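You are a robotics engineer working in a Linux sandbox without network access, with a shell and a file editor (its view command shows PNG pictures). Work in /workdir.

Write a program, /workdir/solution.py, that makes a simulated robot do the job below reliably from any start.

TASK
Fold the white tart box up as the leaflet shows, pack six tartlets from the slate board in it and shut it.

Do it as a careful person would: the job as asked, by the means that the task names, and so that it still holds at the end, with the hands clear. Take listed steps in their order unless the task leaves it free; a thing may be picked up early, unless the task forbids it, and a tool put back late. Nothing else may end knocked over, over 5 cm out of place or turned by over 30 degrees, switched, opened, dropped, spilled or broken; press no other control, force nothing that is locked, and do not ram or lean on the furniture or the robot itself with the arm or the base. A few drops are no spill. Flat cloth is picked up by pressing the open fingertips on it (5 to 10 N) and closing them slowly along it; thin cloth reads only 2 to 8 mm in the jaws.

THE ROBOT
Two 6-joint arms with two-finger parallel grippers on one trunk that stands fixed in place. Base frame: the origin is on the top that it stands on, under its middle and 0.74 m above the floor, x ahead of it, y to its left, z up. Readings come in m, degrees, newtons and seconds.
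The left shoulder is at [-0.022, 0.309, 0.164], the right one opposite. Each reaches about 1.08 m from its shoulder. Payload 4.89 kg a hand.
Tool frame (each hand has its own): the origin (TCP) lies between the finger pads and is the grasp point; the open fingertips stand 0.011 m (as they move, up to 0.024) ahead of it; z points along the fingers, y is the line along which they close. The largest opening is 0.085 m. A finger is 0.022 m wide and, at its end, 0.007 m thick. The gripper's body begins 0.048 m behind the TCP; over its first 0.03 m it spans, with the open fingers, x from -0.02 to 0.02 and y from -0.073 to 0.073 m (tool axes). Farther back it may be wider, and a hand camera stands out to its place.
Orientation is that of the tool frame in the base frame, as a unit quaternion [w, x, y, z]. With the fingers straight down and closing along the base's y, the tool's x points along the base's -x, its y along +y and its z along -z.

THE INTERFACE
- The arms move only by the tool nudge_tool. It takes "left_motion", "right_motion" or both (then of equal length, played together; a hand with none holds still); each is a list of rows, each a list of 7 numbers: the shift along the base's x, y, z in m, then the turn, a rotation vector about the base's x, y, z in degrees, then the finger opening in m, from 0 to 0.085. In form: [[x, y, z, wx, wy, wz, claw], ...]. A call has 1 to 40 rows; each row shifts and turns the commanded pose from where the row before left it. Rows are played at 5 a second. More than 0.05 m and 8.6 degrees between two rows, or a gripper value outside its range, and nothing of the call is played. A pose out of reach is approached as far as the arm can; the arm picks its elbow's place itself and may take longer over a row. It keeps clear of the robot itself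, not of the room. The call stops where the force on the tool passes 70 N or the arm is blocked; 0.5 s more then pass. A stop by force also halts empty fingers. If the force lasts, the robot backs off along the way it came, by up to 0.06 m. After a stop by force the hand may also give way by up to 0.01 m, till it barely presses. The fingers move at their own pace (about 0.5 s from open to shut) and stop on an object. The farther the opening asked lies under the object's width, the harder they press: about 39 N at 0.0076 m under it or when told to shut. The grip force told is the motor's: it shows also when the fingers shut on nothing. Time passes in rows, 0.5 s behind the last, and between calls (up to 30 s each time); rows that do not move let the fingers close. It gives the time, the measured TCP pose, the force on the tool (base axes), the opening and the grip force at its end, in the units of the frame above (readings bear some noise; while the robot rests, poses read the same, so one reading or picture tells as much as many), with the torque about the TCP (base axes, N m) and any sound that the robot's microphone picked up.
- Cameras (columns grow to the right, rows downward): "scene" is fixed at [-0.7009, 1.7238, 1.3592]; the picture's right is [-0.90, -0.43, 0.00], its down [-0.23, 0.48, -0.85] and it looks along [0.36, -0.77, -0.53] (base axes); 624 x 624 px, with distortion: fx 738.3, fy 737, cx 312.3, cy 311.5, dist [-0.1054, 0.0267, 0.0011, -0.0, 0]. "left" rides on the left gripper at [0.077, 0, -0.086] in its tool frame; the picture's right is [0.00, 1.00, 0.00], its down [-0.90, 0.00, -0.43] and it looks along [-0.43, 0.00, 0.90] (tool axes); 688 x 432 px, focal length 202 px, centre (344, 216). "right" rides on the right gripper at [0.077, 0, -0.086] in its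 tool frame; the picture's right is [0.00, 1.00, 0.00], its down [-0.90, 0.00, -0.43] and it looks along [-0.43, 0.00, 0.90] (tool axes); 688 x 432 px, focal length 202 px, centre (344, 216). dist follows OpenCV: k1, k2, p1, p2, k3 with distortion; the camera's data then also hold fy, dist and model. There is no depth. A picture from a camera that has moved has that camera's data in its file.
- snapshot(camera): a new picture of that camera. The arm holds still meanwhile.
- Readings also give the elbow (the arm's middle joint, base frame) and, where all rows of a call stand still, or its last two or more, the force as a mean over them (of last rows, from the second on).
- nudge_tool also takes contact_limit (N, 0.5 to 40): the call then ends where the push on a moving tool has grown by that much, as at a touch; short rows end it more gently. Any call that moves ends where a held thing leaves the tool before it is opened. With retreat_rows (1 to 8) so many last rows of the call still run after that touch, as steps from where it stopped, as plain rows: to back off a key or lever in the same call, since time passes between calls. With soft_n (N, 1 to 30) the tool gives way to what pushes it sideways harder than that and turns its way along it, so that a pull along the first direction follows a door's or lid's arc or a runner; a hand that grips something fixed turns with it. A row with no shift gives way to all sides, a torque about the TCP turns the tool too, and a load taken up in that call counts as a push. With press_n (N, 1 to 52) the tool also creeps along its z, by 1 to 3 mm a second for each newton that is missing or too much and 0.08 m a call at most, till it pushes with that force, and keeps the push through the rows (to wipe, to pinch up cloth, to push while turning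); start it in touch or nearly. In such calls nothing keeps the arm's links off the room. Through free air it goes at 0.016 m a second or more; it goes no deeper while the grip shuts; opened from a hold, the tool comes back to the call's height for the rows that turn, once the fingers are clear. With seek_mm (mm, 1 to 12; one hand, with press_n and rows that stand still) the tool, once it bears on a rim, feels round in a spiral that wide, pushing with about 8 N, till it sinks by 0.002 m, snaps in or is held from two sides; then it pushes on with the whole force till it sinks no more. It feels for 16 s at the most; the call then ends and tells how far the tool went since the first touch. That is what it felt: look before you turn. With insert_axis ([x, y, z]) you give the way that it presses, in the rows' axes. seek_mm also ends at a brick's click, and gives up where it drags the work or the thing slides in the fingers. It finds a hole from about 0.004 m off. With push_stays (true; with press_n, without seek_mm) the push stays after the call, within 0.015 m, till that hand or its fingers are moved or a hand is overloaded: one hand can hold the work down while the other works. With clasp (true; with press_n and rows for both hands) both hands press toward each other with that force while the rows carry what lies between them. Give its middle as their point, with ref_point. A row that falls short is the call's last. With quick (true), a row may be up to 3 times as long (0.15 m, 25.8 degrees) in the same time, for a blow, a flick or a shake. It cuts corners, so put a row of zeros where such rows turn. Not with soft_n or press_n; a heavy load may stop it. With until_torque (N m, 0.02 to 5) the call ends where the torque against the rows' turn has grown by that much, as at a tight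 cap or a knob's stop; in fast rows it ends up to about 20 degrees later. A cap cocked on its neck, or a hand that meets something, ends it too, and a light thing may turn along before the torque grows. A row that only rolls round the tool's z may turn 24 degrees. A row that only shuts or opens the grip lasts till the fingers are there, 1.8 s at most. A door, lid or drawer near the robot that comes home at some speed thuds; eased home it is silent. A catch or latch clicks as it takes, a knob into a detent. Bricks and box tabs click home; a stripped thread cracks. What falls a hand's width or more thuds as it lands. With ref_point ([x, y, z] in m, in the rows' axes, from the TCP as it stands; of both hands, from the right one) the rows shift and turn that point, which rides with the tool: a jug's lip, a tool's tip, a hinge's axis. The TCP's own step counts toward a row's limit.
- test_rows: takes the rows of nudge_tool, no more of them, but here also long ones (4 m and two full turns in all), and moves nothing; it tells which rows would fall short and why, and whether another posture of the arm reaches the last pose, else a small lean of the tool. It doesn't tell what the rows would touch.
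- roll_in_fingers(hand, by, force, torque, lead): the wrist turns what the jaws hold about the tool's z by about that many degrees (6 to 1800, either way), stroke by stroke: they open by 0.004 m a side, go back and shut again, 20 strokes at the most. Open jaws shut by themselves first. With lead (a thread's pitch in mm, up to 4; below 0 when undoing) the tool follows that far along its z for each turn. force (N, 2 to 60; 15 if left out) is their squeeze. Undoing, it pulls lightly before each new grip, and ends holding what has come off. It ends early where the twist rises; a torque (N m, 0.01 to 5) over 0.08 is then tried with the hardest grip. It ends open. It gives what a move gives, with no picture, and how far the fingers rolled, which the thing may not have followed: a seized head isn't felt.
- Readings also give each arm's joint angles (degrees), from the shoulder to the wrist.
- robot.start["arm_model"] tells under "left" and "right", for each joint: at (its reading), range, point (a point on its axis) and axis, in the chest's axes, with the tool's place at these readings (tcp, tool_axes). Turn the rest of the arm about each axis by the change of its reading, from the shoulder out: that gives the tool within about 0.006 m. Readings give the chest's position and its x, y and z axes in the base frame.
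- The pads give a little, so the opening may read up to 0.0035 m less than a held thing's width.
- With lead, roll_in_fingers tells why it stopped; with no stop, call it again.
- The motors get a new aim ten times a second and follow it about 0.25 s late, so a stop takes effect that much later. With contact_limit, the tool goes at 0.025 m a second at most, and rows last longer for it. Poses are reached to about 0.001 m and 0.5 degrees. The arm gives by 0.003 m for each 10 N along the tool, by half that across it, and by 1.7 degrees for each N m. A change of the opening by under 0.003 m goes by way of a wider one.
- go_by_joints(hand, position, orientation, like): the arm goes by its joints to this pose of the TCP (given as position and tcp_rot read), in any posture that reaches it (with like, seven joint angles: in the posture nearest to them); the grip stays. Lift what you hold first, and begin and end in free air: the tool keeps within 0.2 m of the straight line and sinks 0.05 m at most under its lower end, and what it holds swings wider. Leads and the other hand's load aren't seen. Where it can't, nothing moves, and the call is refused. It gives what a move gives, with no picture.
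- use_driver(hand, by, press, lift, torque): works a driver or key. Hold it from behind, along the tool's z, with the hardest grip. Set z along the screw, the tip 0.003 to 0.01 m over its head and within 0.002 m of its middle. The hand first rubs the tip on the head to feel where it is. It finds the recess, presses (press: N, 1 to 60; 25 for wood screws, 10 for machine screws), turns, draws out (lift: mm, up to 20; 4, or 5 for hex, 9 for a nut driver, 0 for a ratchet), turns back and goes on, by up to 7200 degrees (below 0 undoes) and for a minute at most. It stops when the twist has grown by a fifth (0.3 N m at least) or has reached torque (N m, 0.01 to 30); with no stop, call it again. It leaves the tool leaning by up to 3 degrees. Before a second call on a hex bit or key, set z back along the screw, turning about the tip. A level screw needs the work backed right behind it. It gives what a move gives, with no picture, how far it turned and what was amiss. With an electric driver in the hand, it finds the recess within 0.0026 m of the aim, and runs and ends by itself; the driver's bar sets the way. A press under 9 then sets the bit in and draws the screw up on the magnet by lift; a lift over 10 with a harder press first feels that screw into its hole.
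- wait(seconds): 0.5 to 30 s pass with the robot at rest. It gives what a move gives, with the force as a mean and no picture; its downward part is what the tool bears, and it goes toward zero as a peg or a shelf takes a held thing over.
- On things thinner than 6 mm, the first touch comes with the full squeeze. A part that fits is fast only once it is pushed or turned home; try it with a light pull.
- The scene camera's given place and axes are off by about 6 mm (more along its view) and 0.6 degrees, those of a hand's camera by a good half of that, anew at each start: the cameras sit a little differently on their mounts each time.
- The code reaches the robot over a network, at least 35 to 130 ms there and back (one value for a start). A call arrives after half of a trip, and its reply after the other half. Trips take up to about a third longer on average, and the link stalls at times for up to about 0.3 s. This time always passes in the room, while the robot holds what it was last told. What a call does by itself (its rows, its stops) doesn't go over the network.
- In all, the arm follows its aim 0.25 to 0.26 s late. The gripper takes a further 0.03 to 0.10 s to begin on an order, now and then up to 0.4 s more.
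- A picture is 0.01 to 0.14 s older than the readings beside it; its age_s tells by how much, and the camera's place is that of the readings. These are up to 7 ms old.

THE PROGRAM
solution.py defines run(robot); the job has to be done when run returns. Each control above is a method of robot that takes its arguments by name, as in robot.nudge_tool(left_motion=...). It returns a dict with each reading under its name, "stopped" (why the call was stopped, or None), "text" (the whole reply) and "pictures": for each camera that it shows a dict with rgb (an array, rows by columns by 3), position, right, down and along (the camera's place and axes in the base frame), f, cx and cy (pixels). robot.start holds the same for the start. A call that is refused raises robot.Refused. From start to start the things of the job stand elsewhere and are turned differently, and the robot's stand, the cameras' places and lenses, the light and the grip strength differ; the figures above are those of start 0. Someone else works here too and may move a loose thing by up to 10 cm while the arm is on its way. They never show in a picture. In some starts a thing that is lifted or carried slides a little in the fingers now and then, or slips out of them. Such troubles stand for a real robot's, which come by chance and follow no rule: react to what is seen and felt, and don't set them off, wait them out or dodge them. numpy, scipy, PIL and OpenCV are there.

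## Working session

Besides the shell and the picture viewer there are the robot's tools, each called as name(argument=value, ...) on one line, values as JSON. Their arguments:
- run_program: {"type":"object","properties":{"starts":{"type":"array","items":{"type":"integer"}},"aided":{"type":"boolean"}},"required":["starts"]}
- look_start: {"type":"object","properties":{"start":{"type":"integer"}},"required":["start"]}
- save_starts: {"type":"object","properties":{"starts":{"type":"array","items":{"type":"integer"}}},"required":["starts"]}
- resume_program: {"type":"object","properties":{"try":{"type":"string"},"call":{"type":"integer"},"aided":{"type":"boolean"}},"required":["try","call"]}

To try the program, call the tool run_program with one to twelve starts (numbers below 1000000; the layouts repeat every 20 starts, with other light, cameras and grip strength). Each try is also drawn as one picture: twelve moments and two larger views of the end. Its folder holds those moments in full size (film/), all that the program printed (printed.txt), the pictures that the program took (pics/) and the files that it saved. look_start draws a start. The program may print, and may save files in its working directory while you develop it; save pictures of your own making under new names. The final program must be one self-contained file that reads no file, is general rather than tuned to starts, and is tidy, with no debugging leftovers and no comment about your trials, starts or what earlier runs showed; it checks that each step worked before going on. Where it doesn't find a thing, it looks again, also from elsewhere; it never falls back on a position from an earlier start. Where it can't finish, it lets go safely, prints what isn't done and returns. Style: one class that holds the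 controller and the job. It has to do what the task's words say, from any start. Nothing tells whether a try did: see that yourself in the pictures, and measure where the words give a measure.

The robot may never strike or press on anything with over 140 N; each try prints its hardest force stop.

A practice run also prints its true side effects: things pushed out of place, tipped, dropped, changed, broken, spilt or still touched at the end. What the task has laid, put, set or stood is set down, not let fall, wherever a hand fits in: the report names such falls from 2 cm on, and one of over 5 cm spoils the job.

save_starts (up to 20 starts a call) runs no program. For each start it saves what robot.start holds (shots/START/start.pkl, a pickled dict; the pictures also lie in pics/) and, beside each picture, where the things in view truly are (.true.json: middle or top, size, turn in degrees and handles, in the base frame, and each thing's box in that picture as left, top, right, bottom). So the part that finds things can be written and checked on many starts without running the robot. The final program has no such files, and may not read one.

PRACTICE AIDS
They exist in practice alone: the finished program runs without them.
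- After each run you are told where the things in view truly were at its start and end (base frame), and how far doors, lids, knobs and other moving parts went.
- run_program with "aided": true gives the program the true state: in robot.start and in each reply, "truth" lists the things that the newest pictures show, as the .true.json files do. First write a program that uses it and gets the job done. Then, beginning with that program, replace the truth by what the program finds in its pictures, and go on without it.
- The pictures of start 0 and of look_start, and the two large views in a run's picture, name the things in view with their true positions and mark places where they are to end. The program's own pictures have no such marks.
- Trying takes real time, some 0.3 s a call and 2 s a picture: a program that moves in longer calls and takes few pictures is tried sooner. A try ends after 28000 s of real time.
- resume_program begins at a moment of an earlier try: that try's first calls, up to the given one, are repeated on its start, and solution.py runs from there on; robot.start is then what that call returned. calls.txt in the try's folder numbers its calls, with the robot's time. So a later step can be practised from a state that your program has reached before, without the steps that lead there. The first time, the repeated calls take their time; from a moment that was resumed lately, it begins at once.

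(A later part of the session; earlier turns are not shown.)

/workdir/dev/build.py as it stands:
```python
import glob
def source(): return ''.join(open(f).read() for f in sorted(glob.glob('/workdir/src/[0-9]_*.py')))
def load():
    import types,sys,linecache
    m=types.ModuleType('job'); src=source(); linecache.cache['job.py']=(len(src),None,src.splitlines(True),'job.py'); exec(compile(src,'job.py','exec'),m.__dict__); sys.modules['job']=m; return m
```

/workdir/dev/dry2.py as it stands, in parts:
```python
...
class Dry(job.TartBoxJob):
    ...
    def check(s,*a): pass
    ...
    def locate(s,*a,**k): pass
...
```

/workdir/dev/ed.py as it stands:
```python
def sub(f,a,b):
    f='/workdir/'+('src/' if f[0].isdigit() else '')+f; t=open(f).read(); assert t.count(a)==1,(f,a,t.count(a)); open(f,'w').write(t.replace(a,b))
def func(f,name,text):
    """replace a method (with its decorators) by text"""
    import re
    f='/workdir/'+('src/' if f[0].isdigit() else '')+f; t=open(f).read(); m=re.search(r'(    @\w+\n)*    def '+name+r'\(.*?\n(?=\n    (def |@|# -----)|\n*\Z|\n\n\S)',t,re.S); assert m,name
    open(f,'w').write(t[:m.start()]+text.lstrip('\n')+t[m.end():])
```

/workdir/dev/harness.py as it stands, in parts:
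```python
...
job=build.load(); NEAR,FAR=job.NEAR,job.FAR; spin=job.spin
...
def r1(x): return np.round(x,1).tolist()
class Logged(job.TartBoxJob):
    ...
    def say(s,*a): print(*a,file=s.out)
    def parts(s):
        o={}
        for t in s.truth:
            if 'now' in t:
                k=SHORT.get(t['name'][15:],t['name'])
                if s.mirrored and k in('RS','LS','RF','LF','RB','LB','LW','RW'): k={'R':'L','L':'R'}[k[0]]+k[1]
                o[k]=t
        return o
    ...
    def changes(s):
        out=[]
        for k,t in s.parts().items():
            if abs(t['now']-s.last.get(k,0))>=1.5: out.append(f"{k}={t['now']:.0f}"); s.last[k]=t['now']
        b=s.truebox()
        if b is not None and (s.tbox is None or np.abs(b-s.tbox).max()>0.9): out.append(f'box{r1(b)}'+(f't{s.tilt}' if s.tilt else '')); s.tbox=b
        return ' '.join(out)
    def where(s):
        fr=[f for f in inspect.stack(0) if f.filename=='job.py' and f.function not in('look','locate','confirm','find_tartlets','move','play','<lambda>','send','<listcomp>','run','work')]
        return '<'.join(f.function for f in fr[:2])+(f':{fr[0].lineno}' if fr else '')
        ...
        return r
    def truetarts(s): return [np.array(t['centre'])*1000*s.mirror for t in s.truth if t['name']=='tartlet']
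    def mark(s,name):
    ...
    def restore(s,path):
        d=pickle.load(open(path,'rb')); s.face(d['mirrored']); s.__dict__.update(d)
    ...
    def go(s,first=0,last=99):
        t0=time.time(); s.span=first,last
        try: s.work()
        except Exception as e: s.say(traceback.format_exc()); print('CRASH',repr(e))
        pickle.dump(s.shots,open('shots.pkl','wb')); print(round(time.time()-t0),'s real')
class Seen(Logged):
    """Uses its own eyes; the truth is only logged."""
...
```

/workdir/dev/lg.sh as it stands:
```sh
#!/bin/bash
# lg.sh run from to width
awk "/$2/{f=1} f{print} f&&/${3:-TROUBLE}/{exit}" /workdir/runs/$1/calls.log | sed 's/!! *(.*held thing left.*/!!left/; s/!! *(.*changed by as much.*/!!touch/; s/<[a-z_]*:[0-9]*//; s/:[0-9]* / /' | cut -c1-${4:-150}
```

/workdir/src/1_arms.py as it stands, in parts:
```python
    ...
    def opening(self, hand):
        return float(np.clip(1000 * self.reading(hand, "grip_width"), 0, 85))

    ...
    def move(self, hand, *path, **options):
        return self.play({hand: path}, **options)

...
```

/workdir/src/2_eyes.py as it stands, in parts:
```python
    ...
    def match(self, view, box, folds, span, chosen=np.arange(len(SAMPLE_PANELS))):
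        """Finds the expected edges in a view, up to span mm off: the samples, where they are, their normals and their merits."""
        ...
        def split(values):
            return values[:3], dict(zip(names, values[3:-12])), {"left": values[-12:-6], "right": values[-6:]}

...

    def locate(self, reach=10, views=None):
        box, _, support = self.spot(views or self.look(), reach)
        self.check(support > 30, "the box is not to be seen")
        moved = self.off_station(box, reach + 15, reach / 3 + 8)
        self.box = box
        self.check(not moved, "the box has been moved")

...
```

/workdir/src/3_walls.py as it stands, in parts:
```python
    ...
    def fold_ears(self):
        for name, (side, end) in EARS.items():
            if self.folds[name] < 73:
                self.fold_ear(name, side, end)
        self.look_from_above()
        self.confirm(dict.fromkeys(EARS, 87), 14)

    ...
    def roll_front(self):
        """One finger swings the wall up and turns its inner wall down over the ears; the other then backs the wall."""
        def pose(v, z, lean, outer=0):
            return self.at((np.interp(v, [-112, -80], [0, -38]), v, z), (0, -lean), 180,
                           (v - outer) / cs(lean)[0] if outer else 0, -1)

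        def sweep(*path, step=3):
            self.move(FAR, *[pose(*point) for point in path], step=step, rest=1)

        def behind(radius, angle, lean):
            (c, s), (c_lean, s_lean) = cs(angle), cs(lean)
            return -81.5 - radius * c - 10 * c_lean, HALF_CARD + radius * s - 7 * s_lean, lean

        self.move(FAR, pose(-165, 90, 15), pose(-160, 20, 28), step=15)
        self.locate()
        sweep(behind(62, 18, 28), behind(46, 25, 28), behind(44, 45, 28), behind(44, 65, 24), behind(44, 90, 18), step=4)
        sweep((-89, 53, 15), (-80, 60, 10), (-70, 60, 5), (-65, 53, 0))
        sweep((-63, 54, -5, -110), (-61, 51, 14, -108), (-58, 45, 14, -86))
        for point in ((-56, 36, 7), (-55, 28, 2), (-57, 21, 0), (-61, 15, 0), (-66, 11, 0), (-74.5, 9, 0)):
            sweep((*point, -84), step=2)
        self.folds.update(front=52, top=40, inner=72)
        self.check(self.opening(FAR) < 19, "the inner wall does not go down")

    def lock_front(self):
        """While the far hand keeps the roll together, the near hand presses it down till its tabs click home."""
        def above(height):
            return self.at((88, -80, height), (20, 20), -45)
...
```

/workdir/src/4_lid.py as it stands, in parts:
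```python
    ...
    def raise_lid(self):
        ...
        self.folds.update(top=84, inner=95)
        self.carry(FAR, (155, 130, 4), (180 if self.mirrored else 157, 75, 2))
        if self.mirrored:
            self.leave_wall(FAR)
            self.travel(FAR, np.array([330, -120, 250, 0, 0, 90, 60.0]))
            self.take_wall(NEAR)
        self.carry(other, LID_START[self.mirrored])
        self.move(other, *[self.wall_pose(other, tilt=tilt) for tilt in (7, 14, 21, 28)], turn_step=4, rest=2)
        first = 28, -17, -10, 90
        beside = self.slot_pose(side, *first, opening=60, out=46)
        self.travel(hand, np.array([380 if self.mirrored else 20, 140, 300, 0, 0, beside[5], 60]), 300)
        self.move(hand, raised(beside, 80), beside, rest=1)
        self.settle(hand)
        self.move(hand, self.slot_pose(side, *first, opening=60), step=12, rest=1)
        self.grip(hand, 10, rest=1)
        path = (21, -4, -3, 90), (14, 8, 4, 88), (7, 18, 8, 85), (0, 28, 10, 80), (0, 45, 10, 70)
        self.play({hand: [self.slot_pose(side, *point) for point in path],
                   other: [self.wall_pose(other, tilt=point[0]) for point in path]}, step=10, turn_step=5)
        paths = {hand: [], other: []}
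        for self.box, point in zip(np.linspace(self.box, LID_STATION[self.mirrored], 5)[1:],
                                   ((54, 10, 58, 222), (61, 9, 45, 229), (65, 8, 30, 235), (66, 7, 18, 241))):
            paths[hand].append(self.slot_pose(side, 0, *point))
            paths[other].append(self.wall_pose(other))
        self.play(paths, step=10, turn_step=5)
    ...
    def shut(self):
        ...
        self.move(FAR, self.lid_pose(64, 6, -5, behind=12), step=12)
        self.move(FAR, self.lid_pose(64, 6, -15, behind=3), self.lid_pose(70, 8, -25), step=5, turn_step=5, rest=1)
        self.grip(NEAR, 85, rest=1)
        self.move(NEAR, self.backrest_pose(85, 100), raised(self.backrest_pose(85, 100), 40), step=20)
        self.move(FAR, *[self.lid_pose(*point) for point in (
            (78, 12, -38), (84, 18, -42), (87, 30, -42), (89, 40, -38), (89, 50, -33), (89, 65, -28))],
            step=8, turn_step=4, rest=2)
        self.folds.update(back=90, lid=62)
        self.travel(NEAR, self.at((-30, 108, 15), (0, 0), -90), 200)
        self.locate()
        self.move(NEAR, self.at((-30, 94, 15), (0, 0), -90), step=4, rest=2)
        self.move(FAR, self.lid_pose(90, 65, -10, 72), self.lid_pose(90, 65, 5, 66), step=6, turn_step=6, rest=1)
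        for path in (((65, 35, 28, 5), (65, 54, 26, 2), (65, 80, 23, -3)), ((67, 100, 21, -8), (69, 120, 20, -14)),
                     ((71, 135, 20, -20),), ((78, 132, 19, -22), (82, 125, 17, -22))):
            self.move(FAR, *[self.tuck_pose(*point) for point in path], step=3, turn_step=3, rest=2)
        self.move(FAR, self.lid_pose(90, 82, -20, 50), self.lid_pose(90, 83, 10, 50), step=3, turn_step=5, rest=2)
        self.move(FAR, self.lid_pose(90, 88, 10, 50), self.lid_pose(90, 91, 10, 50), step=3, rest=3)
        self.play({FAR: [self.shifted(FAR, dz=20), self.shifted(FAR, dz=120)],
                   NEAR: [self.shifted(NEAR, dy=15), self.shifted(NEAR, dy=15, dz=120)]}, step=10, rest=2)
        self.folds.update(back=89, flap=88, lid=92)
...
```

View /tmp/a.png

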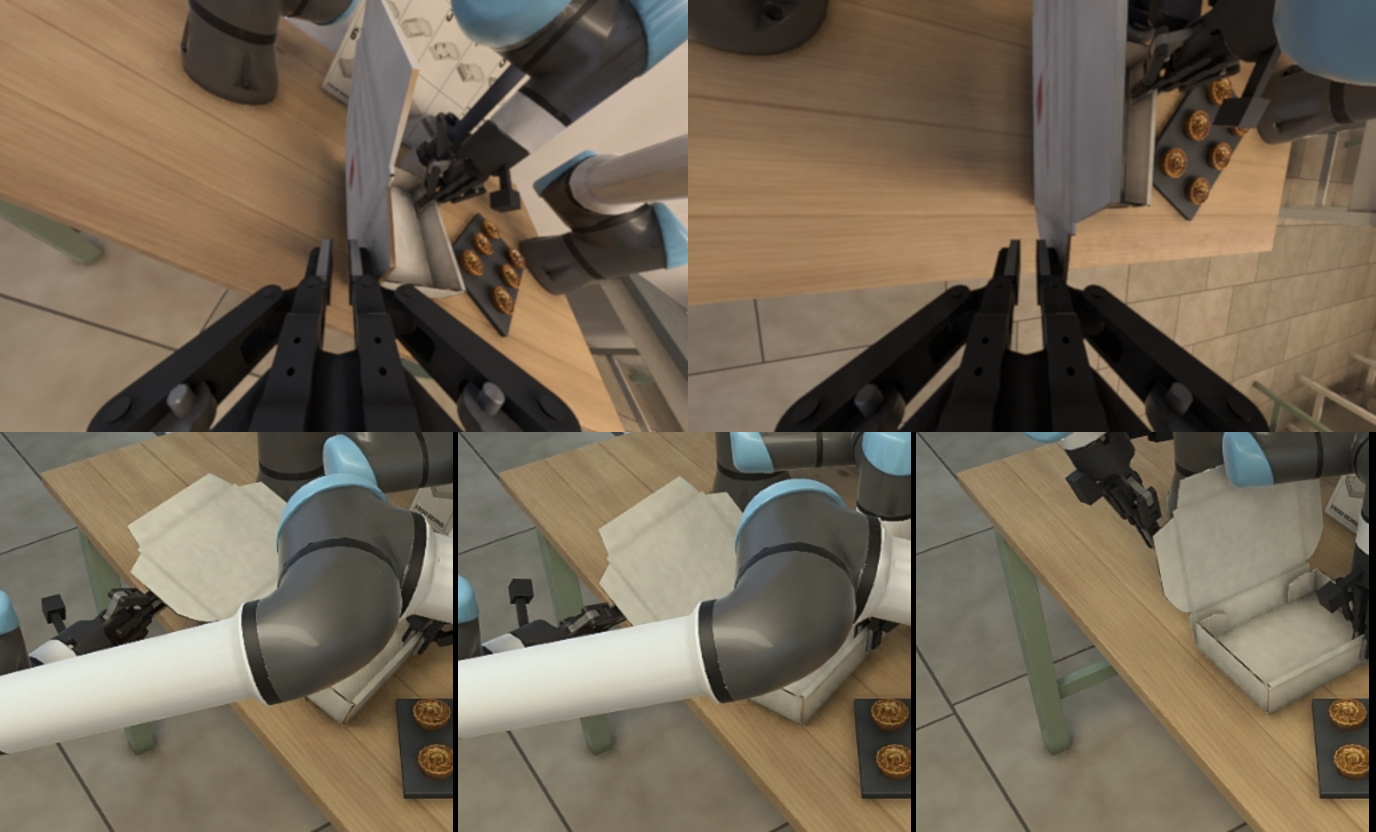

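```bash
cd /workdir; python - <<'E'
import sys; sys.path.insert(0,'dev')
from ed import *
sub('4_lid.py','first = 28, -17, -10, 90','first = 28, -7, -10, 90')
sub('4_lid.py','path = (21, -4, -3, 90), (14, 8, 4, 88)','path = (21, -1, -2, 90), (14, 8, 4, 88)')
sub('dev/harness.py','''    def truetarts(s)''','''    def scene(s):
        r=s.robot.snapshot(camera='scene'); s.n+=1; s.truth=r['truth']; s.say('   scene',s.changes(),{k:r1(1000*t['centre'][2]) for k,t in s.parts().items() if k in('LW','RW','FL')})
    def truetarts(s)''')
E
cat > dev/exp.py <<'E'
class T(Seen):
    def travel(s,h,g,height=150):
        super().travel(h,g,height)
        if 'raise_lid' in s.where() and height==300: s.scene()
    def start_over(s,*a):
        if not a: raise KeyError
        super().start_over(*a)
s=T(robot); s.restore('../078_start205/state_314.pkl'); s.folds.update(front=52,top=40,inner=72); s.folds.update({k:84 for k in job.PANELS if k.endswith(('side','ear'))}); s.start_over('front'); s.go(5)
E
```

```text
(no output)
```

resume_program(try="078_start205", call=314, aided=true)

```text
start 205: the program ran to its end; ended at 766 s after 121 calls; force stops 0; side effects: none; picture: runs/081_start205/film.png
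truly, at the start (base frame, m): white tart box middle [0.198, -0.152, 0.002], turned -148.0 degrees; tartlet middle [0.135, 0.16, 0.021], turned 17.0 degrees; white tart box inside top [0.199, -0.153, 0.003], turned -148.0 degrees; tartlet middle [0.244, 0.183, 0.021], turned 64.0 degrees; tartlet middle [0.115, 0.27, 0.021], turned -124.0 degrees; tartlet middle [0.179, 0.227, 0.021], turned -30.0 degrees; tartlet middle [0.2, 0.117, 0.021], turned 111.0 degrees; white tart box left side middle [0.307, -0.083, 0.002], turned to 0.0 degrees (shut 90.0, open 0.0); white tart box left front ear middle [0.25, 0.008, 0.002], turned to -0.0 degrees (shut 90.0, open 0.0); white tart box left back ear middle [0.363, -0.17, 0.002], turned to 0.0 degrees (shut 90.0, open 0.0); white tart box left lid wing middle [0.409, -0.262, 0.002], turned to 0.0 degrees (shut 90.0, open 0.0); slate board middle [0.157, 0.194, 0.006], turned -124.0 degrees
truly, at the end (base frame, m): white tart box middle [0.135, -0.205, 0.002], turned -179.0 degrees; tartlet middle [0.135, 0.16, 0.021], turned 17.0 degrees; white tart box inside top [0.135, -0.207, 0.003], turned -179.0 degrees; tartlet middle [0.07, 0.204, 0.021], turned -77.0 degrees; tartlet middle [0.244, 0.183, 0.021], turned 64.0 degrees; tartlet middle [0.115, 0.27, 0.021], turned -124.0 degrees; tartlet middle [0.179, 0.227, 0.021], turned -30.0 degrees; tartlet middle [0.2, 0.117, 0.021], turned 111.0 degrees; white tart box inner wall middle [0.134, -0.117, 0.051], turned to 71.8 degrees (shut 90.0, open 0.0); white tart box wall top middle [0.134, -0.096, 0.041], turned to 38.5 degrees (shut 90.0, open 0.0); white tart box left back ear middle [0.22, -0.285, 0.027], turned to 83.7 degrees (shut 90.0, open 0.0); white tart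 box left side middle [0.244, -0.204, 0.024], turned to 83.6 degrees (shut 90.0, open 0.0); white tart box right front ear middle [0.054, -0.126, 0.027], turned to 85.7 degrees (shut 90.0, open 0.0); white tart box front wall middle [0.134, -0.11, 0.02], turned to 52.5 degrees (shut 90.0, open 0.0); white tart box right side middle [0.026, -0.206, 0.024], turned to 83.5 degrees (shut 90.0, open 0.0); white tart box left front ear middle [0.215, -0.125, 0.027], turned to 87.6 degrees (shut 90.0, open 0.0)
truly, parts that move: white tart box left side turns from 90 (shut) to 0 (open) degrees: 0 at the start, 0 to 87.7 on the way, 83.6 at the end; white tart box left front ear turns from 90 (shut) to 0 (open) degrees: -0 at the start, -0 to 89 on the way, 87.6 at the end; white tart box left back ear turns from 90 (shut) to 0 (open) degrees: 0 at the start, 0 to 83.8 on the way, 83.7 at the end; white tart box left lid wing turns from 90 (shut) to 0 (open) degrees: 0 at the start, 0 to 0 on the way, 0 at the end; white tart box inner wall turns from 90 (shut) to 0 (open) degrees: 71.9 at the start, 57 to 104.5 on the way, 71.8 at the end; white tart box wall top turns from 90 (shut) to 0 (open) degrees: 38 at the start, 37.8 to 65.6 on the way, 38.5 at the end; white tart box right front ear turns from 90 (shut) to 0 (open) degrees: 85.8 at the start, 85.6 to 94.5 on the way, 85.7 at the end; white tart box front wall turns from 90 (shut) to 0 (open) degrees: 52.2 at the start, 52 to 91 on the way, 52.5 at the end
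call 363 Trouble in rolling the front wall: the inner wall does not go down.
call 398 Trouble in rolling the front wall: the inner wall does not go down.
call 432 Trouble in rolling the front wall: the inner wall does not go down.
Not done: rolling the front wall, raising the back wall and lid, folding in the wings, folding in the flap, packing the tartlets, shutting the box.
378 s real
```

```bash
cd /workdir; dev/lg.sh $(ls runs | tail -1) "== 6" "== 9" 140 | grep -v "travel\|File\|touch_down\|^    \|spot" | tail -n +9 | head -60
```

```text
(no output)
```

```bash
cd /workdir; grep -E "sweep|spot" runs/081_start205/calls.log | sed 's/!! *(.*held thing left.*/!!left/; s/<[a-z_]*:[0-9]*//' | cut -c1-120 | grep -B1 sweep | head -22
```

```text
   spot [129.4, 205.1, -0.0] moved [0.3, 0.3, -0.0] err [-0.3, 0.8, 0.2] support 92
355 sweep  f[-26,-91,43] F[1,-2,1] w0.0 IW=66 FW=86 LF=89 
356 sweep  f[-39,-63,55] F[-2,1,4] w0.0 IW=75 FW=55 
357 sweep  f[-39,-72,45] F[-1,-5,5] w32.5 WT=49 IW=57 RS=85 LF=94 FW=91 
358 sweep  f[-38,-70,38] F[0,-4,10] w32.8 IW=73 
359 sweep  f[-38,-71,36] F[1,-11,19] w34.2 miss8 WT=51 IW=82 LS=85 
360 sweep  f[-38,-73,31] F[-1,-17,22] w37.2 miss10 WT=55 IW=90 LF=93 
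361 sweep  f[-38,-71,21] F[-1,-1,10] w35.1 miss5 WT=61 IW=96 RS=87 LS=87 
362 sweep  f[-38,-73,16] F[-1,0,10] w35.1 miss5 WT=65 IW=99 FW=89 LF=90 
363 sweep  f[-39,-76,15] F[1,7,8] w34.6 miss6 IW=103 
--
   spot [131.2, 204.8, 0.1] moved [0.8, 0.4, -0.1] err [-0.7, 1.1, 0.1] support 89
390 sweep  f[-25,-92,43] F[0,-3,0] w0.2 FW=86 LF=89 box[132.1, 203.7, 0.1] 
391 sweep  f[-39,-64,54] F[1,1,3] w0.2 IW=75 FW=56 
392 sweep  f[-38,-74,44] F[-1,-4,6] w31.1 WT=50 IW=62 LF=94 FW=91 
393 sweep  f[-38,-72,40] F[0,-4,9] w31.1 miss6 WT=52 IW=71 LS=85 
394 sweep  f[-38,-72,34] F[-1,-16,18] w35.2 miss7 IW=84 RS=86 
395 sweep  f[-38,-74,27] F[-1,-18,16] w39.5 miss6 WT=58 IW=91 LF=93 box[132.6, 204.8, -0.5] 
396 sweep  f[-38,-69,23] F[-2,6,17] w33.4 miss8 FW=88 LF=89 LS=87 
397 sweep  f[-38,-70,21] F[-3,13,19] w34.2 miss10 WT=60 IW=93 
398 sweep  f[-38,-71,21] F[-3,21,24] w34.2 miss14  
--
```

```bash
cd /workdir; python - <<'E'
import sys; sys.path.insert(0,'dev')
from ed import *
sub('3_walls.py','''        self.folds.update(front=52, top=40, inner=72)
''','''        self.folds.update(front=52, top=40, inner=72)
        for _ in range(2):
            if self.opening(FAR) > 19:
                sweep((-42, 22, 0, -88), (-44, 9, 0, -86), step=4)
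                sweep((-60, 7, 0, -85), (-74.5, 9, 0, -84), step=2)
''')
E
```

```text
(no output)
```

resume_program(try="078_start205", call=314, aided=true)

```text
start 205: the program ran to its end; ended at 1066 s after 309 calls; force stops 0; side effects: tart box flap is still touched; picture: runs/082_start205/film.png
truly, at the start (base frame, m): white tart box middle [0.198, -0.152, 0.002], turned -148.0 degrees; tartlet middle [0.135, 0.16, 0.021], turned 17.0 degrees; white tart box inside top [0.199, -0.153, 0.003], turned -148.0 degrees; tartlet middle [0.244, 0.183, 0.021], turned 64.0 degrees; tartlet middle [0.115, 0.27, 0.021], turned -124.0 degrees; tartlet middle [0.179, 0.227, 0.021], turned -30.0 degrees; tartlet middle [0.2, 0.117, 0.021], turned 111.0 degrees; white tart box left side middle [0.307, -0.083, 0.002], turned to 0.0 degrees (shut 90.0, open 0.0); white tart box left front ear middle [0.25, 0.008, 0.002], turned to -0.0 degrees (shut 90.0, open 0.0); white tart box left back ear middle [0.363, -0.17, 0.002], turned to 0.0 degrees (shut 90.0, open 0.0); white tart box left lid wing middle [0.409, -0.262, 0.002], turned to 0.0 degrees (shut 90.0, open 0.0); slate board middle [0.157, 0.194, 0.006], turned -124.0 degrees
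truly, at the end (base frame, m): white tart box middle [0.163, -0.04, 0.002], turned -177.0 degrees; tartlet middle [0.105, -0.071, 0.012], turned -7.0 degrees; white tart box inside top [0.163, -0.041, 0.003], turned -177.0 degrees; tartlet middle [0.101, -0.016, 0.012], turned 52.0 degrees; tartlet middle [0.163, -0.071, 0.012], turned 5.0 degrees; tartlet middle [0.222, -0.067, 0.012], turned -18.0 degrees; tartlet middle [0.162, -0.015, 0.012], turned -61.0 degrees; tartlet middle [0.222, -0.012, 0.012], turned -107.0 degrees; white tart box lid flap middle [0.162, -0.01, 0.162], turned to 53.7 degrees (shut 90.0, open 0.0); white tart box lid middle [0.165, -0.078, 0.105], turned to 47.9 degrees (shut 90.0, open 0.0); white tart box wall top middle [0.16, 0.039, 0.047], turned to 74.7 degrees (shut 90.0, open 0.0); white tart box inner wall middle [0.16, 0.035, 0.026], turned to 104.0 degrees (shut 90.0, open 0.0); white tart box front wall middle [0.16, 0.042, 0.024], turned to 89.6 degrees (shut 90.0, open 0.0); white tart box left front ear middle [0.238, 0.042, 0.025], turned to 89.6 degrees (shut 90.0, open 0.0); white tart box left lid wing middle [0.264, -0.058, 0.096], turned to 96.7 degrees (shut 90.0, open 0.0); white tart box back wall middle [0.167, -0.124, 0.024], turned to 82.4 degrees (shut 90.0, open 0.0)
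truly, parts that move: white tart box left side turns from 90 (shut) to 0 (open) degrees: 0 at the start, 0 to 89.5 on the way, 88.5 at the end; white tart box left front ear turns from 90 (shut) to 0 (open) degrees: -0 at the start, -0 to 90 on the way, 89.6 at the end; white tart box left back ear turns from 90 (shut) to 0 (open) degrees: 0 at the start, 0 to 88.9 on the way, 88.9 at the end; white tart box left lid wing turns from 90 (shut) to 0 (open) degrees: 0 at the start, -0.9 to 172 on the way, 96.7 at the end; white tart box inner wall turns from 90 (shut) to 0 (open) degrees: 71.9 at the start, 66.3 to 121.6 on the way, 104 at the end; white tart box wall top turns from 90 (shut) to 0 (open) degrees: 38 at the start, 11.7 to 83.2 on the way, 74.7 at the end; white tart box right front ear turns from 90 (shut) to 0 (open) degrees: 85.8 at the start, 85.7 to 90.2 on the way, 89.6 at the end; white tart box front wall turns from 90 (shut) to 0 (open) degrees: 52.2 at the start, 52 to 90.6 on the way, 89.6 at the end
call 620 Trouble in shutting the box: the box is not to be seen.
Not done: shutting the box.
1144 s real
```

```bash
cd /workdir; R=$(ls runs | tail -1); dev/lg.sh $R "== 5" "lock_front" 120 | grep sweep; dev/lg.sh $R "== 6" "== 9" 140 | grep -v "travel\|File\|touch_down\|^    \|spot" | tail -n +9 | head -60
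```

```text
355 sweep  f[-25,-92,43] F[2,-2,-1] w0.0 IW=66 FW=86 LF=89 
356 sweep  f[-38,-64,54] F[-1,-1,3] w0.0 IW=74 FW=58 
357 sweep  f[-38,-74,52] F[-3,-10,20] w48.5 miss8 IW=67 WT=28 RS=84 LF=86 FW=71 
358 sweep  f[-38,-72,41] F[-3,-6,10] w47.2 miss4 IW=96 WT=13 FW=74 
359 sweep  f[-38,-70,34] F[-2,-2,11] w45.7 miss5 IW=104 LF=88 RS=87 FW=77 LS=86 
360 sweep  f[-38,-69,25] F[-2,1,4] w42.5 IW=113 WT=16 FW=81 RS=89 LS=89 
361 sweep  f[-38,-69,22] F[-2,8,11] w40.2 miss6 IW=120 WT=12 FW=83 
362 sweep  f[-38,-76,9] F[0,-4,-3] w18.0 LF=90 FW=90 WT=45 box[130.6, 204.0, 0.1] 
363 sweep  f[-38,-79,9] F[1,-2,0] w11.4 IW=122 WT=54 
401 carry  n[-57,-78,14] F[0,0,0] w9.1 box[221.0, 61.4, -20.7] 
402 raise_lid  n[-58,-86,14] F[0,0,0] w9.1 box[217.6, 53.5, -21.1]t27 
   scene  {'RW' 130.0}
406 raise_lid  f[160,192,114] F[0,0,0] w60.4 box[217.6, 55.2, -19.8]t27 
408 raise_lid  f[112,191,112] F[0,1,1] w60.4  
409 grip  f[107,191,112] F[0,0,0] w10.5 LID=-5 
410 raise_lid  f[114,164,105] F[0,1,-1] w10.8 n[-57,-79,15] F[-1,-2,0] w9.3 LID=11 box[221.6, 59.9, -21.0]t2 
411 raise_lid  f[124,135,152] F[0,1,0] w10.3 n[-59,-79,14] F[0,-1,-1] w9.3 RW=2 LID=9 LB=87 box[166.3, 40.7, -2.4]t1 
412 raise_lid  f[126,134,152] F[-1,0,0] w2.9 RW=-1 
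413 grip  n[-59,-79,15] F[0,0,0] w28.2 WT=77 
414 leave_wall  n[-57,-80,85] F[0,0,0] w28.2 RB=87 
415 raise_lid  n[-70,28,180] F[0,0,0] w50.5 BW=60 
419 raise_lid  n[-127,134,153] F[0,0,-1] w50.5  
420 grip  n[-126,133,149] F[0,0,0] w2.9 LID=11 
421 raise_lid  f[127,103,159] F[-2,1,2] w3.3 n[-125,104,158] F[1,-1,0] w2.9 LID=14 box[158.7, 42.7, -0.2]t2 
== 7 folding in the wings (from call 421, 725.2 s)
422 fold_wing  f[93,82,161] F[-3,0,1] w3.3 RW=113 LID=12 BW=72 box[158.4, 46.3, -0.2]t1 
423 fold_wing  f[115,83,161] F[-3,0,1] w2.8 RW=58 box[158.3, 45.0, 0.0]t2 
424 grip  f[115,83,161] F[0,0,0] w24.2  
425 fold_wing  f[148,114,237] F[0,-1,0] w36.8  
426 fold_wing  f[124,108,156] F[0,1,0] w36.8  
427 fold_wing  f[104,96,158] F[3,1,0] w31.7 RW=86 
428 fold_wing  f[93,95,158] F[4,0,0] w31.7 RW=110 
429 fold_wing  f[79,101,158] F[4,-1,0] w10.1 RW=167 
430 fold_wing  f[79,102,157] F[3,-1,0] w7.3 RW=172 
431 fold_wings  f[113,101,157] F[1,0,0] w38.6 RW=97 LID=10 box[159.7, 46.0, 0.0]t2 
432 fold_wings  f[140,109,249] F[0,0,0] w38.6  
436 fold_wings  f[55,107,212] F[1,0,0] w43.6  
437 grip  f[54,107,210] F[0,1,0] w2.9 box[159.3, 44.9, -0.5]t2 
438 fold_wing  n[-93,82,161] F[4,-3,-1] w3.1 LW=114 
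439 fold_wing  n[-115,84,161] F[1,-3,-1] w3.1 LW=59 
440 grip  n[-115,84,161] F[0,0,0] w23.9 FL=5 BW=68 box[159.7, 28.3, -0.3]t3 
441 fold_wing  n[-150,115,237] F[0,0,0] w37.2  
442 fold_wing  n[-125,107,157] F[0,0,0] w37.2  
443 fold_wing  n[-105,96,159] F[-3,0,0] w31.6 LW=82 LID=8 box[161.6, 23.3, 0.2]t4 
444 fold_wing  n[-94,96,158] F[-6,0,0] w32.0 LW=111 FL=7 box[163.7, 23.2, 0.5]t3 
445 fold_wing  n[-62,99,140] F[-1,-2,1] w9.9 LW=172 FL=3 LID=11 BW=70 box[163.2, 37.7, -0.7]t2 
446 fold_wing  n[-62,100,140] F[-3,-2,2] w7.9 FL=1 BW=72 box[164.3, 44.3, -0.4]t2 
== 8 folding in the flap (from call 446, 803.1 s)
447 fold_flap  n[-61,133,132] F[1,-1,3] w7.9 f[55,159,198] F[-1,2,-1] w3.2 LID=7 BW=62 box[164.8, 48.2, 0.0]t2 
448 fold_flap  f[55,160,200] F[0,2,0] w3.2 box[163.2, 47.2, 0.1]t1 
449 fold_flap  f[56,142,189] F[4,7,6] w3.2 FL=104 box[158.6, 47.4, -1.2]t1 
450 fold_flap  f[56,146,198] F[3,5,2] w3.2 FL=54 
451 grip  f[56,148,198] F[0,0,0] w24.0 box[159.8, 46.7, -0.8]t1 
452 fold_flap  f[56,118,240] F[0,0,0] w24.0  
== 9 packing the tartlets (from call 452, 822.9 s)
```

```bash
cd /workdir; for r in 078_start219 078_start212 078_start216; do dev/lg.sh $r "== 10" TROUBLE 120 | grep -E "spot|confirm"; done; dev/lg.sh 082_start205 "== 10" TROUBLE 130;  ls runs/082_start205/pics/*.png | tail -2; python - <<'E'
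from PIL import Image; import glob
F=sorted(glob.glob('/workdir/runs/082_start205/pics/*.png'))[-2:]
im=Image.new('RGB',(1376,432)); [im.paste(Image.open(f),(688*i,0)) for i,f in enumerate(F)]; im.save('/tmp/a.png')
E
```

```text
   spot [160.1, 45.8, 0.2] moved [-1.0, 1.1, 0.1] err [-0.2, 0.6, 0.3] support 113
   spot [158.3, 47.0, 0.1] moved [-1.7, 1.2, -0.1] err [-2.4, 0.3, 0.5] support 170
   spot [162.6, 43.1, -0.6] moved [4.3, -3.9, -0.7] err [0.6, 0.8, 0.7] support 31
   spot [163.4, 41.2, -0.9] moved [0.7, -1.9, -0.3] err [0.7, 0.9, 0.1] support 300
   confirm {'lid' (90.9, 93.2)} [0.7, 0.9, 0.1]
   spot [158.4, 47.1, -0.5] moved [0.7, 0.5, 0.1] err [0.1, 0.8, -0.4] support 207
   spot [159.6, 47.1, -1.1] moved [1.2, 0.1, -0.6] err [0.4, -0.2, -0.3] support 217
   spot [160.1, 42.4, -2.7] moved [0.5, -4.7, -1.6] err [0.1, 0.1, -0.0] support 38
   spot [161.5, 41.8, -2.3] moved [1.4, -0.6, 0.5] err [0.6, -0.2, -0.2] support 356
   confirm {'lid' (90.3, 92.7)} [0.6, -0.2, -0.2]
   spot [156.0, 45.8, 0.1] moved [-0.5, 1.2, -0.1] err [-1.1, 0.4, -0.1] support 160
   spot [156.9, 45.2, -0.1] moved [1.0, -0.6, -0.2] err [-1.0, -0.4, 0.1] support 228
   spot [158.4, 43.2, -1.0] moved [1.5, -2.0, -0.9] err [0.1, 1.2, 0.1] support 59
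   spot [158.9, 43.3, -0.3] moved [0.5, 0.1, 0.6] err [-0.1, 0.6, 0.2] support 369
   confirm {'lid' (91.8, 92.7)} [-0.0, 0.6, 0.3]
== 10 shutting the box (from call 595, 1018.3 s)
596 travel  f[46,-77,87] F[0,0,0] w30.0  
597 travel  f[45,-78,70] F[1,1,0] w30.0  
   spot [160.8, 49.1, 0.6] moved [-0.8, 0.5, 0.1] err [-1.4, 0.3, 0.6] support 238
601 take_wall  f[45,-78,26] F[0,-1,1] w30.0  
602 grip  f[45,-78,25] F[1,0,0] w9.5 IW=104 LID=6 box[162.2, 49.8, 0.0]t1 
603 shut  n[-69,105,142] F[-1,1,0] w64.4 LW=104 
604 grip  f[45,-79,26] F[0,0,0] w28.2 WT=75 box[162.3, 48.8, 0.5] 
605 leave_wall  f[45,-78,84] F[0,0,0] w28.2  
   spot [161.1, 49.7, 0.7] moved [0.4, 0.6, 0.1] err [-1.1, 0.9, 0.2] support 226
608 travel  f[34,125,265] F[0,-1,0] w75.0 BW=65 
609 travel  f[35,125,224] F[1,0,0] w75.0  
611 shut  f[35,131,159] F[0,0,0] w75.0  
612 shut  f[35,107,157] F[0,0,0] w75.0 LID=7 BW=70 
613 grip  n[-74,106,146] F[0,0,0] w85.0  
614 shut  n[-145,117,246] F[1,0,1] w85.0  
615 shut  f[35,-59,84] F[0,1,1] w75.5 LID=61 box[162.8, 43.6, -1.3] 
616 travel  n[-31,108,177] F[-1,0,-1] w0.1  
617 travel  n[-30,108,15] F[1,0,0] w0.1 BW=90 LB=90 
   spot [162.2, 43.4, 0.3] moved [1.0, -6.3, -0.5] err [-0.5, -0.3, 1.3] support 16
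TROUBLE   File "job.py", line 1121, in shut
runs/082_start205/pics/677_right.png
runs/082_start205/pics/678_left.png
```

View /tmp/a.png

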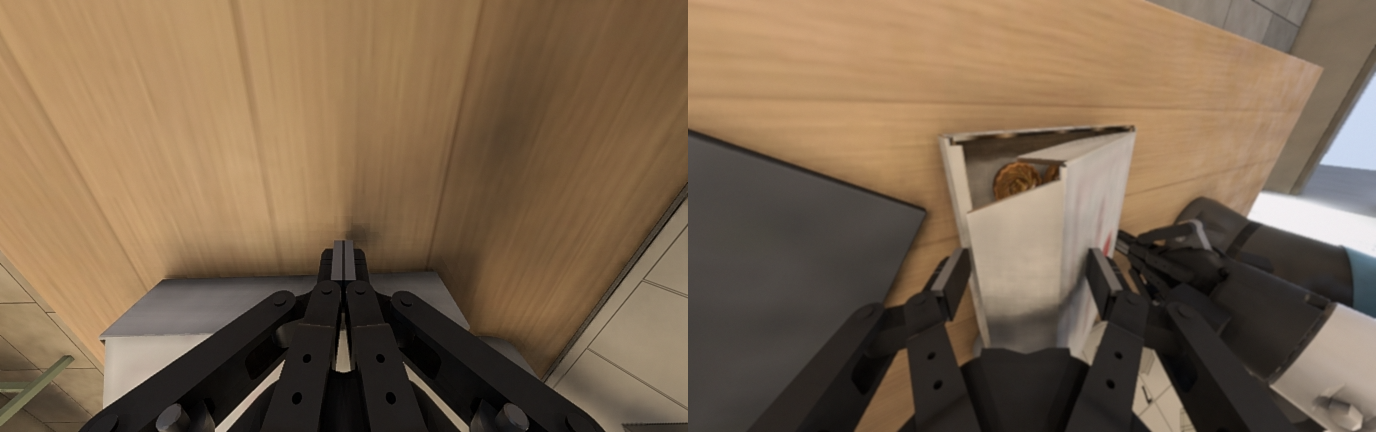

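```bash
cd /workdir; python - <<'E'
import glob,re,ast,numpy as np,collections
D=collections.defaultdict(list)
for f in sorted(glob.glob('runs/078*/calls.log')):
    L=open(f).read().split('\n'); where=''
    for l in L:
        if l.startswith('=='): st=l.split()[1]
        m=re.match(r'\d+ (\S+)',l)
        if m: where=m.group(1).split('<')[-1]
        m=re.match(r'   spot .* moved (\[.*?\]) err (\[.*?\]|None) support (\d+)',l)
        if m:
            mv=np.array(eval(m.group(1))); 
            if np.hypot(*mv[:2])>12 and '203' not in f: print(f[5:17],st,where,l[8:])
            if m.group(2)!='None' and '203' not in f: D[st,where].append([*eval(m.group(2)),int(m.group(3))])
        if l.startswith('   confirm') and 'ear' in l: print(f[5:17],re.findall(r'\(([\d.]+, [\w.]+)\)',l))
for k,v in D.items():
    v=np.array(v)
    if v[:,3].min()<75 or np.abs(v[:,:2]).max()>2.6: print(k,len(v),'maxerr',np.abs(v[:,:3]).max(0),'support',v[:,3].min(),np.median(v[:,3]))
E
dev/lg.sh 078_start219 "== 9" "== 10" 190 | grep -E "tartlets |set_tart|take_tart|!!" | sed -n 1,24p
```

```text
078_start203 ['86.0, None', '86.3, 84.6', '83.4, 84.1', '84.6, 86.7']
078_start205 1 drag_blank:346 [151.8, 181.8, -35.5] moved [24.3, -6.7, -2.1] err [-1.8, 1.6, -0.7] support 150
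078_start205 1 drag_blank:346 [128.4, 193.9, -36.7] moved [13.4, -1.1, -1.2] err [-1.8, 1.9, -0.9] support 148
078_start205 ['85.8, None', '84.1, 84.0', '86.2, 86.4', '87.4, 87.8']
078_start207 0 attempt:1130 [218.3, 151.0, 12.0] moved [-12.3, 1.8, -0.1] err [-2.7, 2.0, -0.0] support 154
078_start207 1 drag_blank:346 [172.1, 175.0, 9.7] moved [24.2, -5.9, -2.3] err [-2.7, 2.2, -0.0] support 110
078_start207 1 drag_blank:346 [134.6, 191.4, 7.6] moved [19.6, -3.6, -2.1] err [-1.6, 1.4, -0.1] support 129
078_start207 ['86.3, None', '84.6, None', '86.3, 85.8', '90.9, 87.2']
078_start209 1 drag_blank:346 [91.9, 189.4, 17.0] moved [-23.1, -5.6, 4.7] err [-1.3, 1.1, -0.8] support 158
078_start209 ['83.7, None', '85.0, 84.4', '84.4, 85.4', '87.1, 87.4']
078_start212 1 drag_blank:346 [138.2, 181.0, 7.8] moved [16.5, 0.0, -2.2] err [-1.0, 3.8, -0.0] support 219
078_start212 ['83.6, 84.1', '83.8, 84.3', '86.6, 84.5', '87.7, 87.4']
078_start214 1 drag_blank:346 [91.0, 194.9, 8.1] moved [-12.0, -0.1, 3.9] err [1.6, 1.2, -0.0] support 209
078_start214 ['83.8, None', '84.0, 83.3', '85.9, 85.7', '87.0, 87.1']
078_start216 1 drag_blank:351 [131.1, 189.5, -11.5] moved [28.1, -5.5, -2.1] err [-2.3, 3.7, 0.2] support 189
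078_start216 ['82.6, None', '83.7, 83.6', '86.7, 86.1', '87.0, 87.1']
078_start219 1 drag_blank:351 [114.9, 187.2, -5.9] moved [11.9, -7.8, -2.0] err [-1.1, -8.7, -0.1] support 166
078_start219 1 drag_blank:346 [108.6, 208.0, -6.2] moved [5.6, 13.0, -0.4] err [0.5, 5.0, 0.1] support 178
078_start219 ['83.7, None', '83.7, 84.1', '86.5, 85.5', '87.6, 87.3']
('0', 'attempt:1130') 7 maxerr [3.3 8.7 0.9] support 140.0 154.0
('1', 'drag_blank:346') 18 maxerr [2.7 5.6 1. ] support 110.0 165.5
('5', 'fold_up:663') 7 maxerr [3.8 2.  1.2] support 43.0 63.0
('5', 'fold_front:763') 7 maxerr [1.2 3.2 0.3] support 146.0 160.0
('10', 'shut:350') 3 maxerr [0.6 1.2 0.7] support 31.0 38.0
('1', 'drag_blank:351') 2 maxerr [2.3 8.7 0.2] support 166.0 177.5
== 9 packing the tartlets (from call 374, 713.9 s)
   tartlets 6 [([190, -108, 12], 0), ([113, -106, 12], 1), ([188, -188, 12], 0), ([110, -186, 12], 0), ([36, -103, 12], 2), ([20, -195, 0], 16)]
   tartlets 6 [([35, -104, 12], 1), ([111, -186, 12], 1), ([190, -108, 12], 0), ([188, -188, 12], 0), ([112, -106, 12], 1), ([32, -184, 12], 0)]
   tartlets 6 [([33, -185, 12], 1), ([35, -104, 12], 1), ([110, -187, 12], 1), ([112, -105, 12], 1), ([188, -103, 12], 5), ([175, -192, 12], 13)]
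391 take_tartlet  f[-124,-149,18] F[0,0,0] w66.8  
394 set_tartlet  f[-60,30,9] F[-1,0,1] w46.4  
   tartlets 6 [([190, -108, 12], 0), ([101, 74, 3], 1), ([113, -106, 12], 1), ([188, -188, 12], 1), ([111, -186, 12], 1), ([22, -193, 0], 14)]
   tartlets 6 [([190, -109, 12], 1), ([111, -187, 12], 1), ([189, -188, 12], 1), ([113, -107, 12], 1), ([32, -185, 12], 1), ([102, 73, 3], 0)]
   tartlets 6 [([111, -187, 12], 1), ([113, -107, 12], 1), ([34, -184, 12], 2), ([188, -189, 12], 1), ([101, 68, 3], 5), ([189, -107, 12], 1)]
411 take_tartlet  f[-49,-152,18] F[1,0,0] w66.2  
414 set_tartlet  f[-60,-26,9] F[0,-1,0] w46.1  
   tartlets 6 [([190, -109, 12], 1), ([101, 74, 3], 2), ([100, 18, 3], 1), ([188, -188, 12], 0), ([111, -186, 12], 1), ([21, -194, 0], 15)]
   tartlets 6 [([189, -188, 12], 1), ([111, -187, 12], 1), ([190, -109, 12], 1), ([32, -184, 12], 1), ([102, 75, 3], 2), ([102, 20, 3], 1)]
   tartlets 6 [([189, -189, 12], 1), ([191, -109, 12], 1), ([112, -186, 12], 2), ([102, 77, 3], 4), ([102, 22, 3], 3)]
431 take_tartlet  f[31,-153,18] F[1,0,1] w66.3  
434 set_tartlet  f[1,30,8] F[0,0,0] w46.9  
   tartlets 6 [([159, 74, 3], 1), ([101, 74, 3], 2), ([188, -188, 12], 0), ([101, 18, 3], 1), ([110, -187, 12], 1), ([20, -195, 0], 16)]
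   tartlets 6 [([111, -186, 12], 1), ([189, -188, 12], 1), ([32, -184, 12], 1), ([160, 74, 3], 0), ([102, 75, 3], 1), ([102, 20, 3], 1)]
   tartlets 6 [([110, -187, 12], 1), ([189, -189, 12], 1), ([161, 78, 3], 5), ([101, 79, 3], 5), ([39, -182, 12], 7), ([102, 38, 3], 19)]
451 take_tartlet  f[27,-233,19] F[0,0,0] w65.6  
454 set_tartlet  f[-125,-148,18] F[-1,0,0] w46.7  
456 take_tartlet  f[-126,-148,18] F[0,1,0] w61.0  
459 set_tartlet  f[60,30,9] F[0,0,2] w46.9  
   tartlets 6 [([159, 75, 3], 1), ([221, 74, 3], 0), ([100, 75, 3], 2), ([100, 18, 3], 1), ([110, -186, 12], 0), ([22, -193, 0], 14)]
```

```bash
cd /workdir; python - <<'E'
import sys; sys.path.insert(0,'dev')
from ed import *
sub('4_lid.py','first = 28, -7, -10, 90','first = 28, -5, -6, 90')
sub('4_lid.py','''        self.travel(NEAR, self.at((-30, 108, 15), (0, 0), -90), 200)
        self.locate()
        self.move(NEAR, self.at((-30, 94, 15), (0, 0), -90), step=4, rest=2)
''','''        self.travel(NEAR, self.at((-30, 112, 130), (0, 0), -90), 200)
        self.locate(least=12)
        self.travel(NEAR, self.at((-30, 108, 15), (0, 0), -90))
        self.move(NEAR, self.at((-30, 94, 15), (0, 0), -90), step=4, rest=2)
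''')
sub('2_eyes.py','def locate(self, reach=10, views=None):','def locate(self, reach=10, views=None, least=30):')
sub('2_eyes.py','self.check(support > 30, "the box','self.check(support > least, "the box')
sub('3_walls.py','if self.folds[name] < 73:','if self.folds[name] < 78:')
sub('3_walls.py','dict.fromkeys(EARS, 87), 14)','dict.fromkeys(EARS, 88), 10)')
E
cat > dev/exp.py <<'E'
Seen(robot).go()
E
cd dev; python dry2.py 2>&1 | tail -22
```

```text
  2:fold_up/lift_edge near leaf -3 [275, 172, 27, 8, -2, -11, 0]
  2:fold_up near leaf -4 [276, 172, 27, 8, -2, -11, 0]
  5:lift_front far mast -1 [130, 47, 40, 0, -33, 180, 26]
  5:lift_front/grip far mast -1 [130, 47, 40, 0, -33, 180, 0]
  6: far leaf -6 [206, -68, 35, 10, -28, 182, 0]
  6:leave_wall/grip far leaf -1 [209, -32, 38, 10, 0, 180, 28]
  8: far leaf -2 [211, 162, 189, -15, -84, 171, 0]
  9:pack_one/pack_one far mast -7 [103, 74, 31, 7, -4, 150, 56]
  9:grip far mast -7 [103, 74, 31, 7, -4, 150, 56]
(66, 167, -11) False 371 calls 829 s
  5:lift_front far mast -1 [130, 47, 40, 0, -33, 180, 26]
  5:lift_front/grip far mast -1 [130, 47, 40, 0, -33, 180, 0]
  6:take_wall near mast -1 [122, -5, 37, -6, 0, -178, 30]
  6:take_wall/grip near mast -1 [122, -5, 37, -6, 0, -178, 0]
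  6:carry near mast -1 [126, -2, 38, -6, 0, -185, 0]
  6: near mast -13 [130, -7, 36, -16, -24, -202, 0]
  6:leave_wall/grip near mast -8 [104, -34, 38, -6, 0, -182, 28]
  9:pack_one/pack_one far mast -7 [103, 74, 31, 7, -4, 150, 56]
  9:grip far mast -7 [103, 74, 31, 7, -4, 150, 56]
(33, 199, 12) True 378 calls 846 s
```

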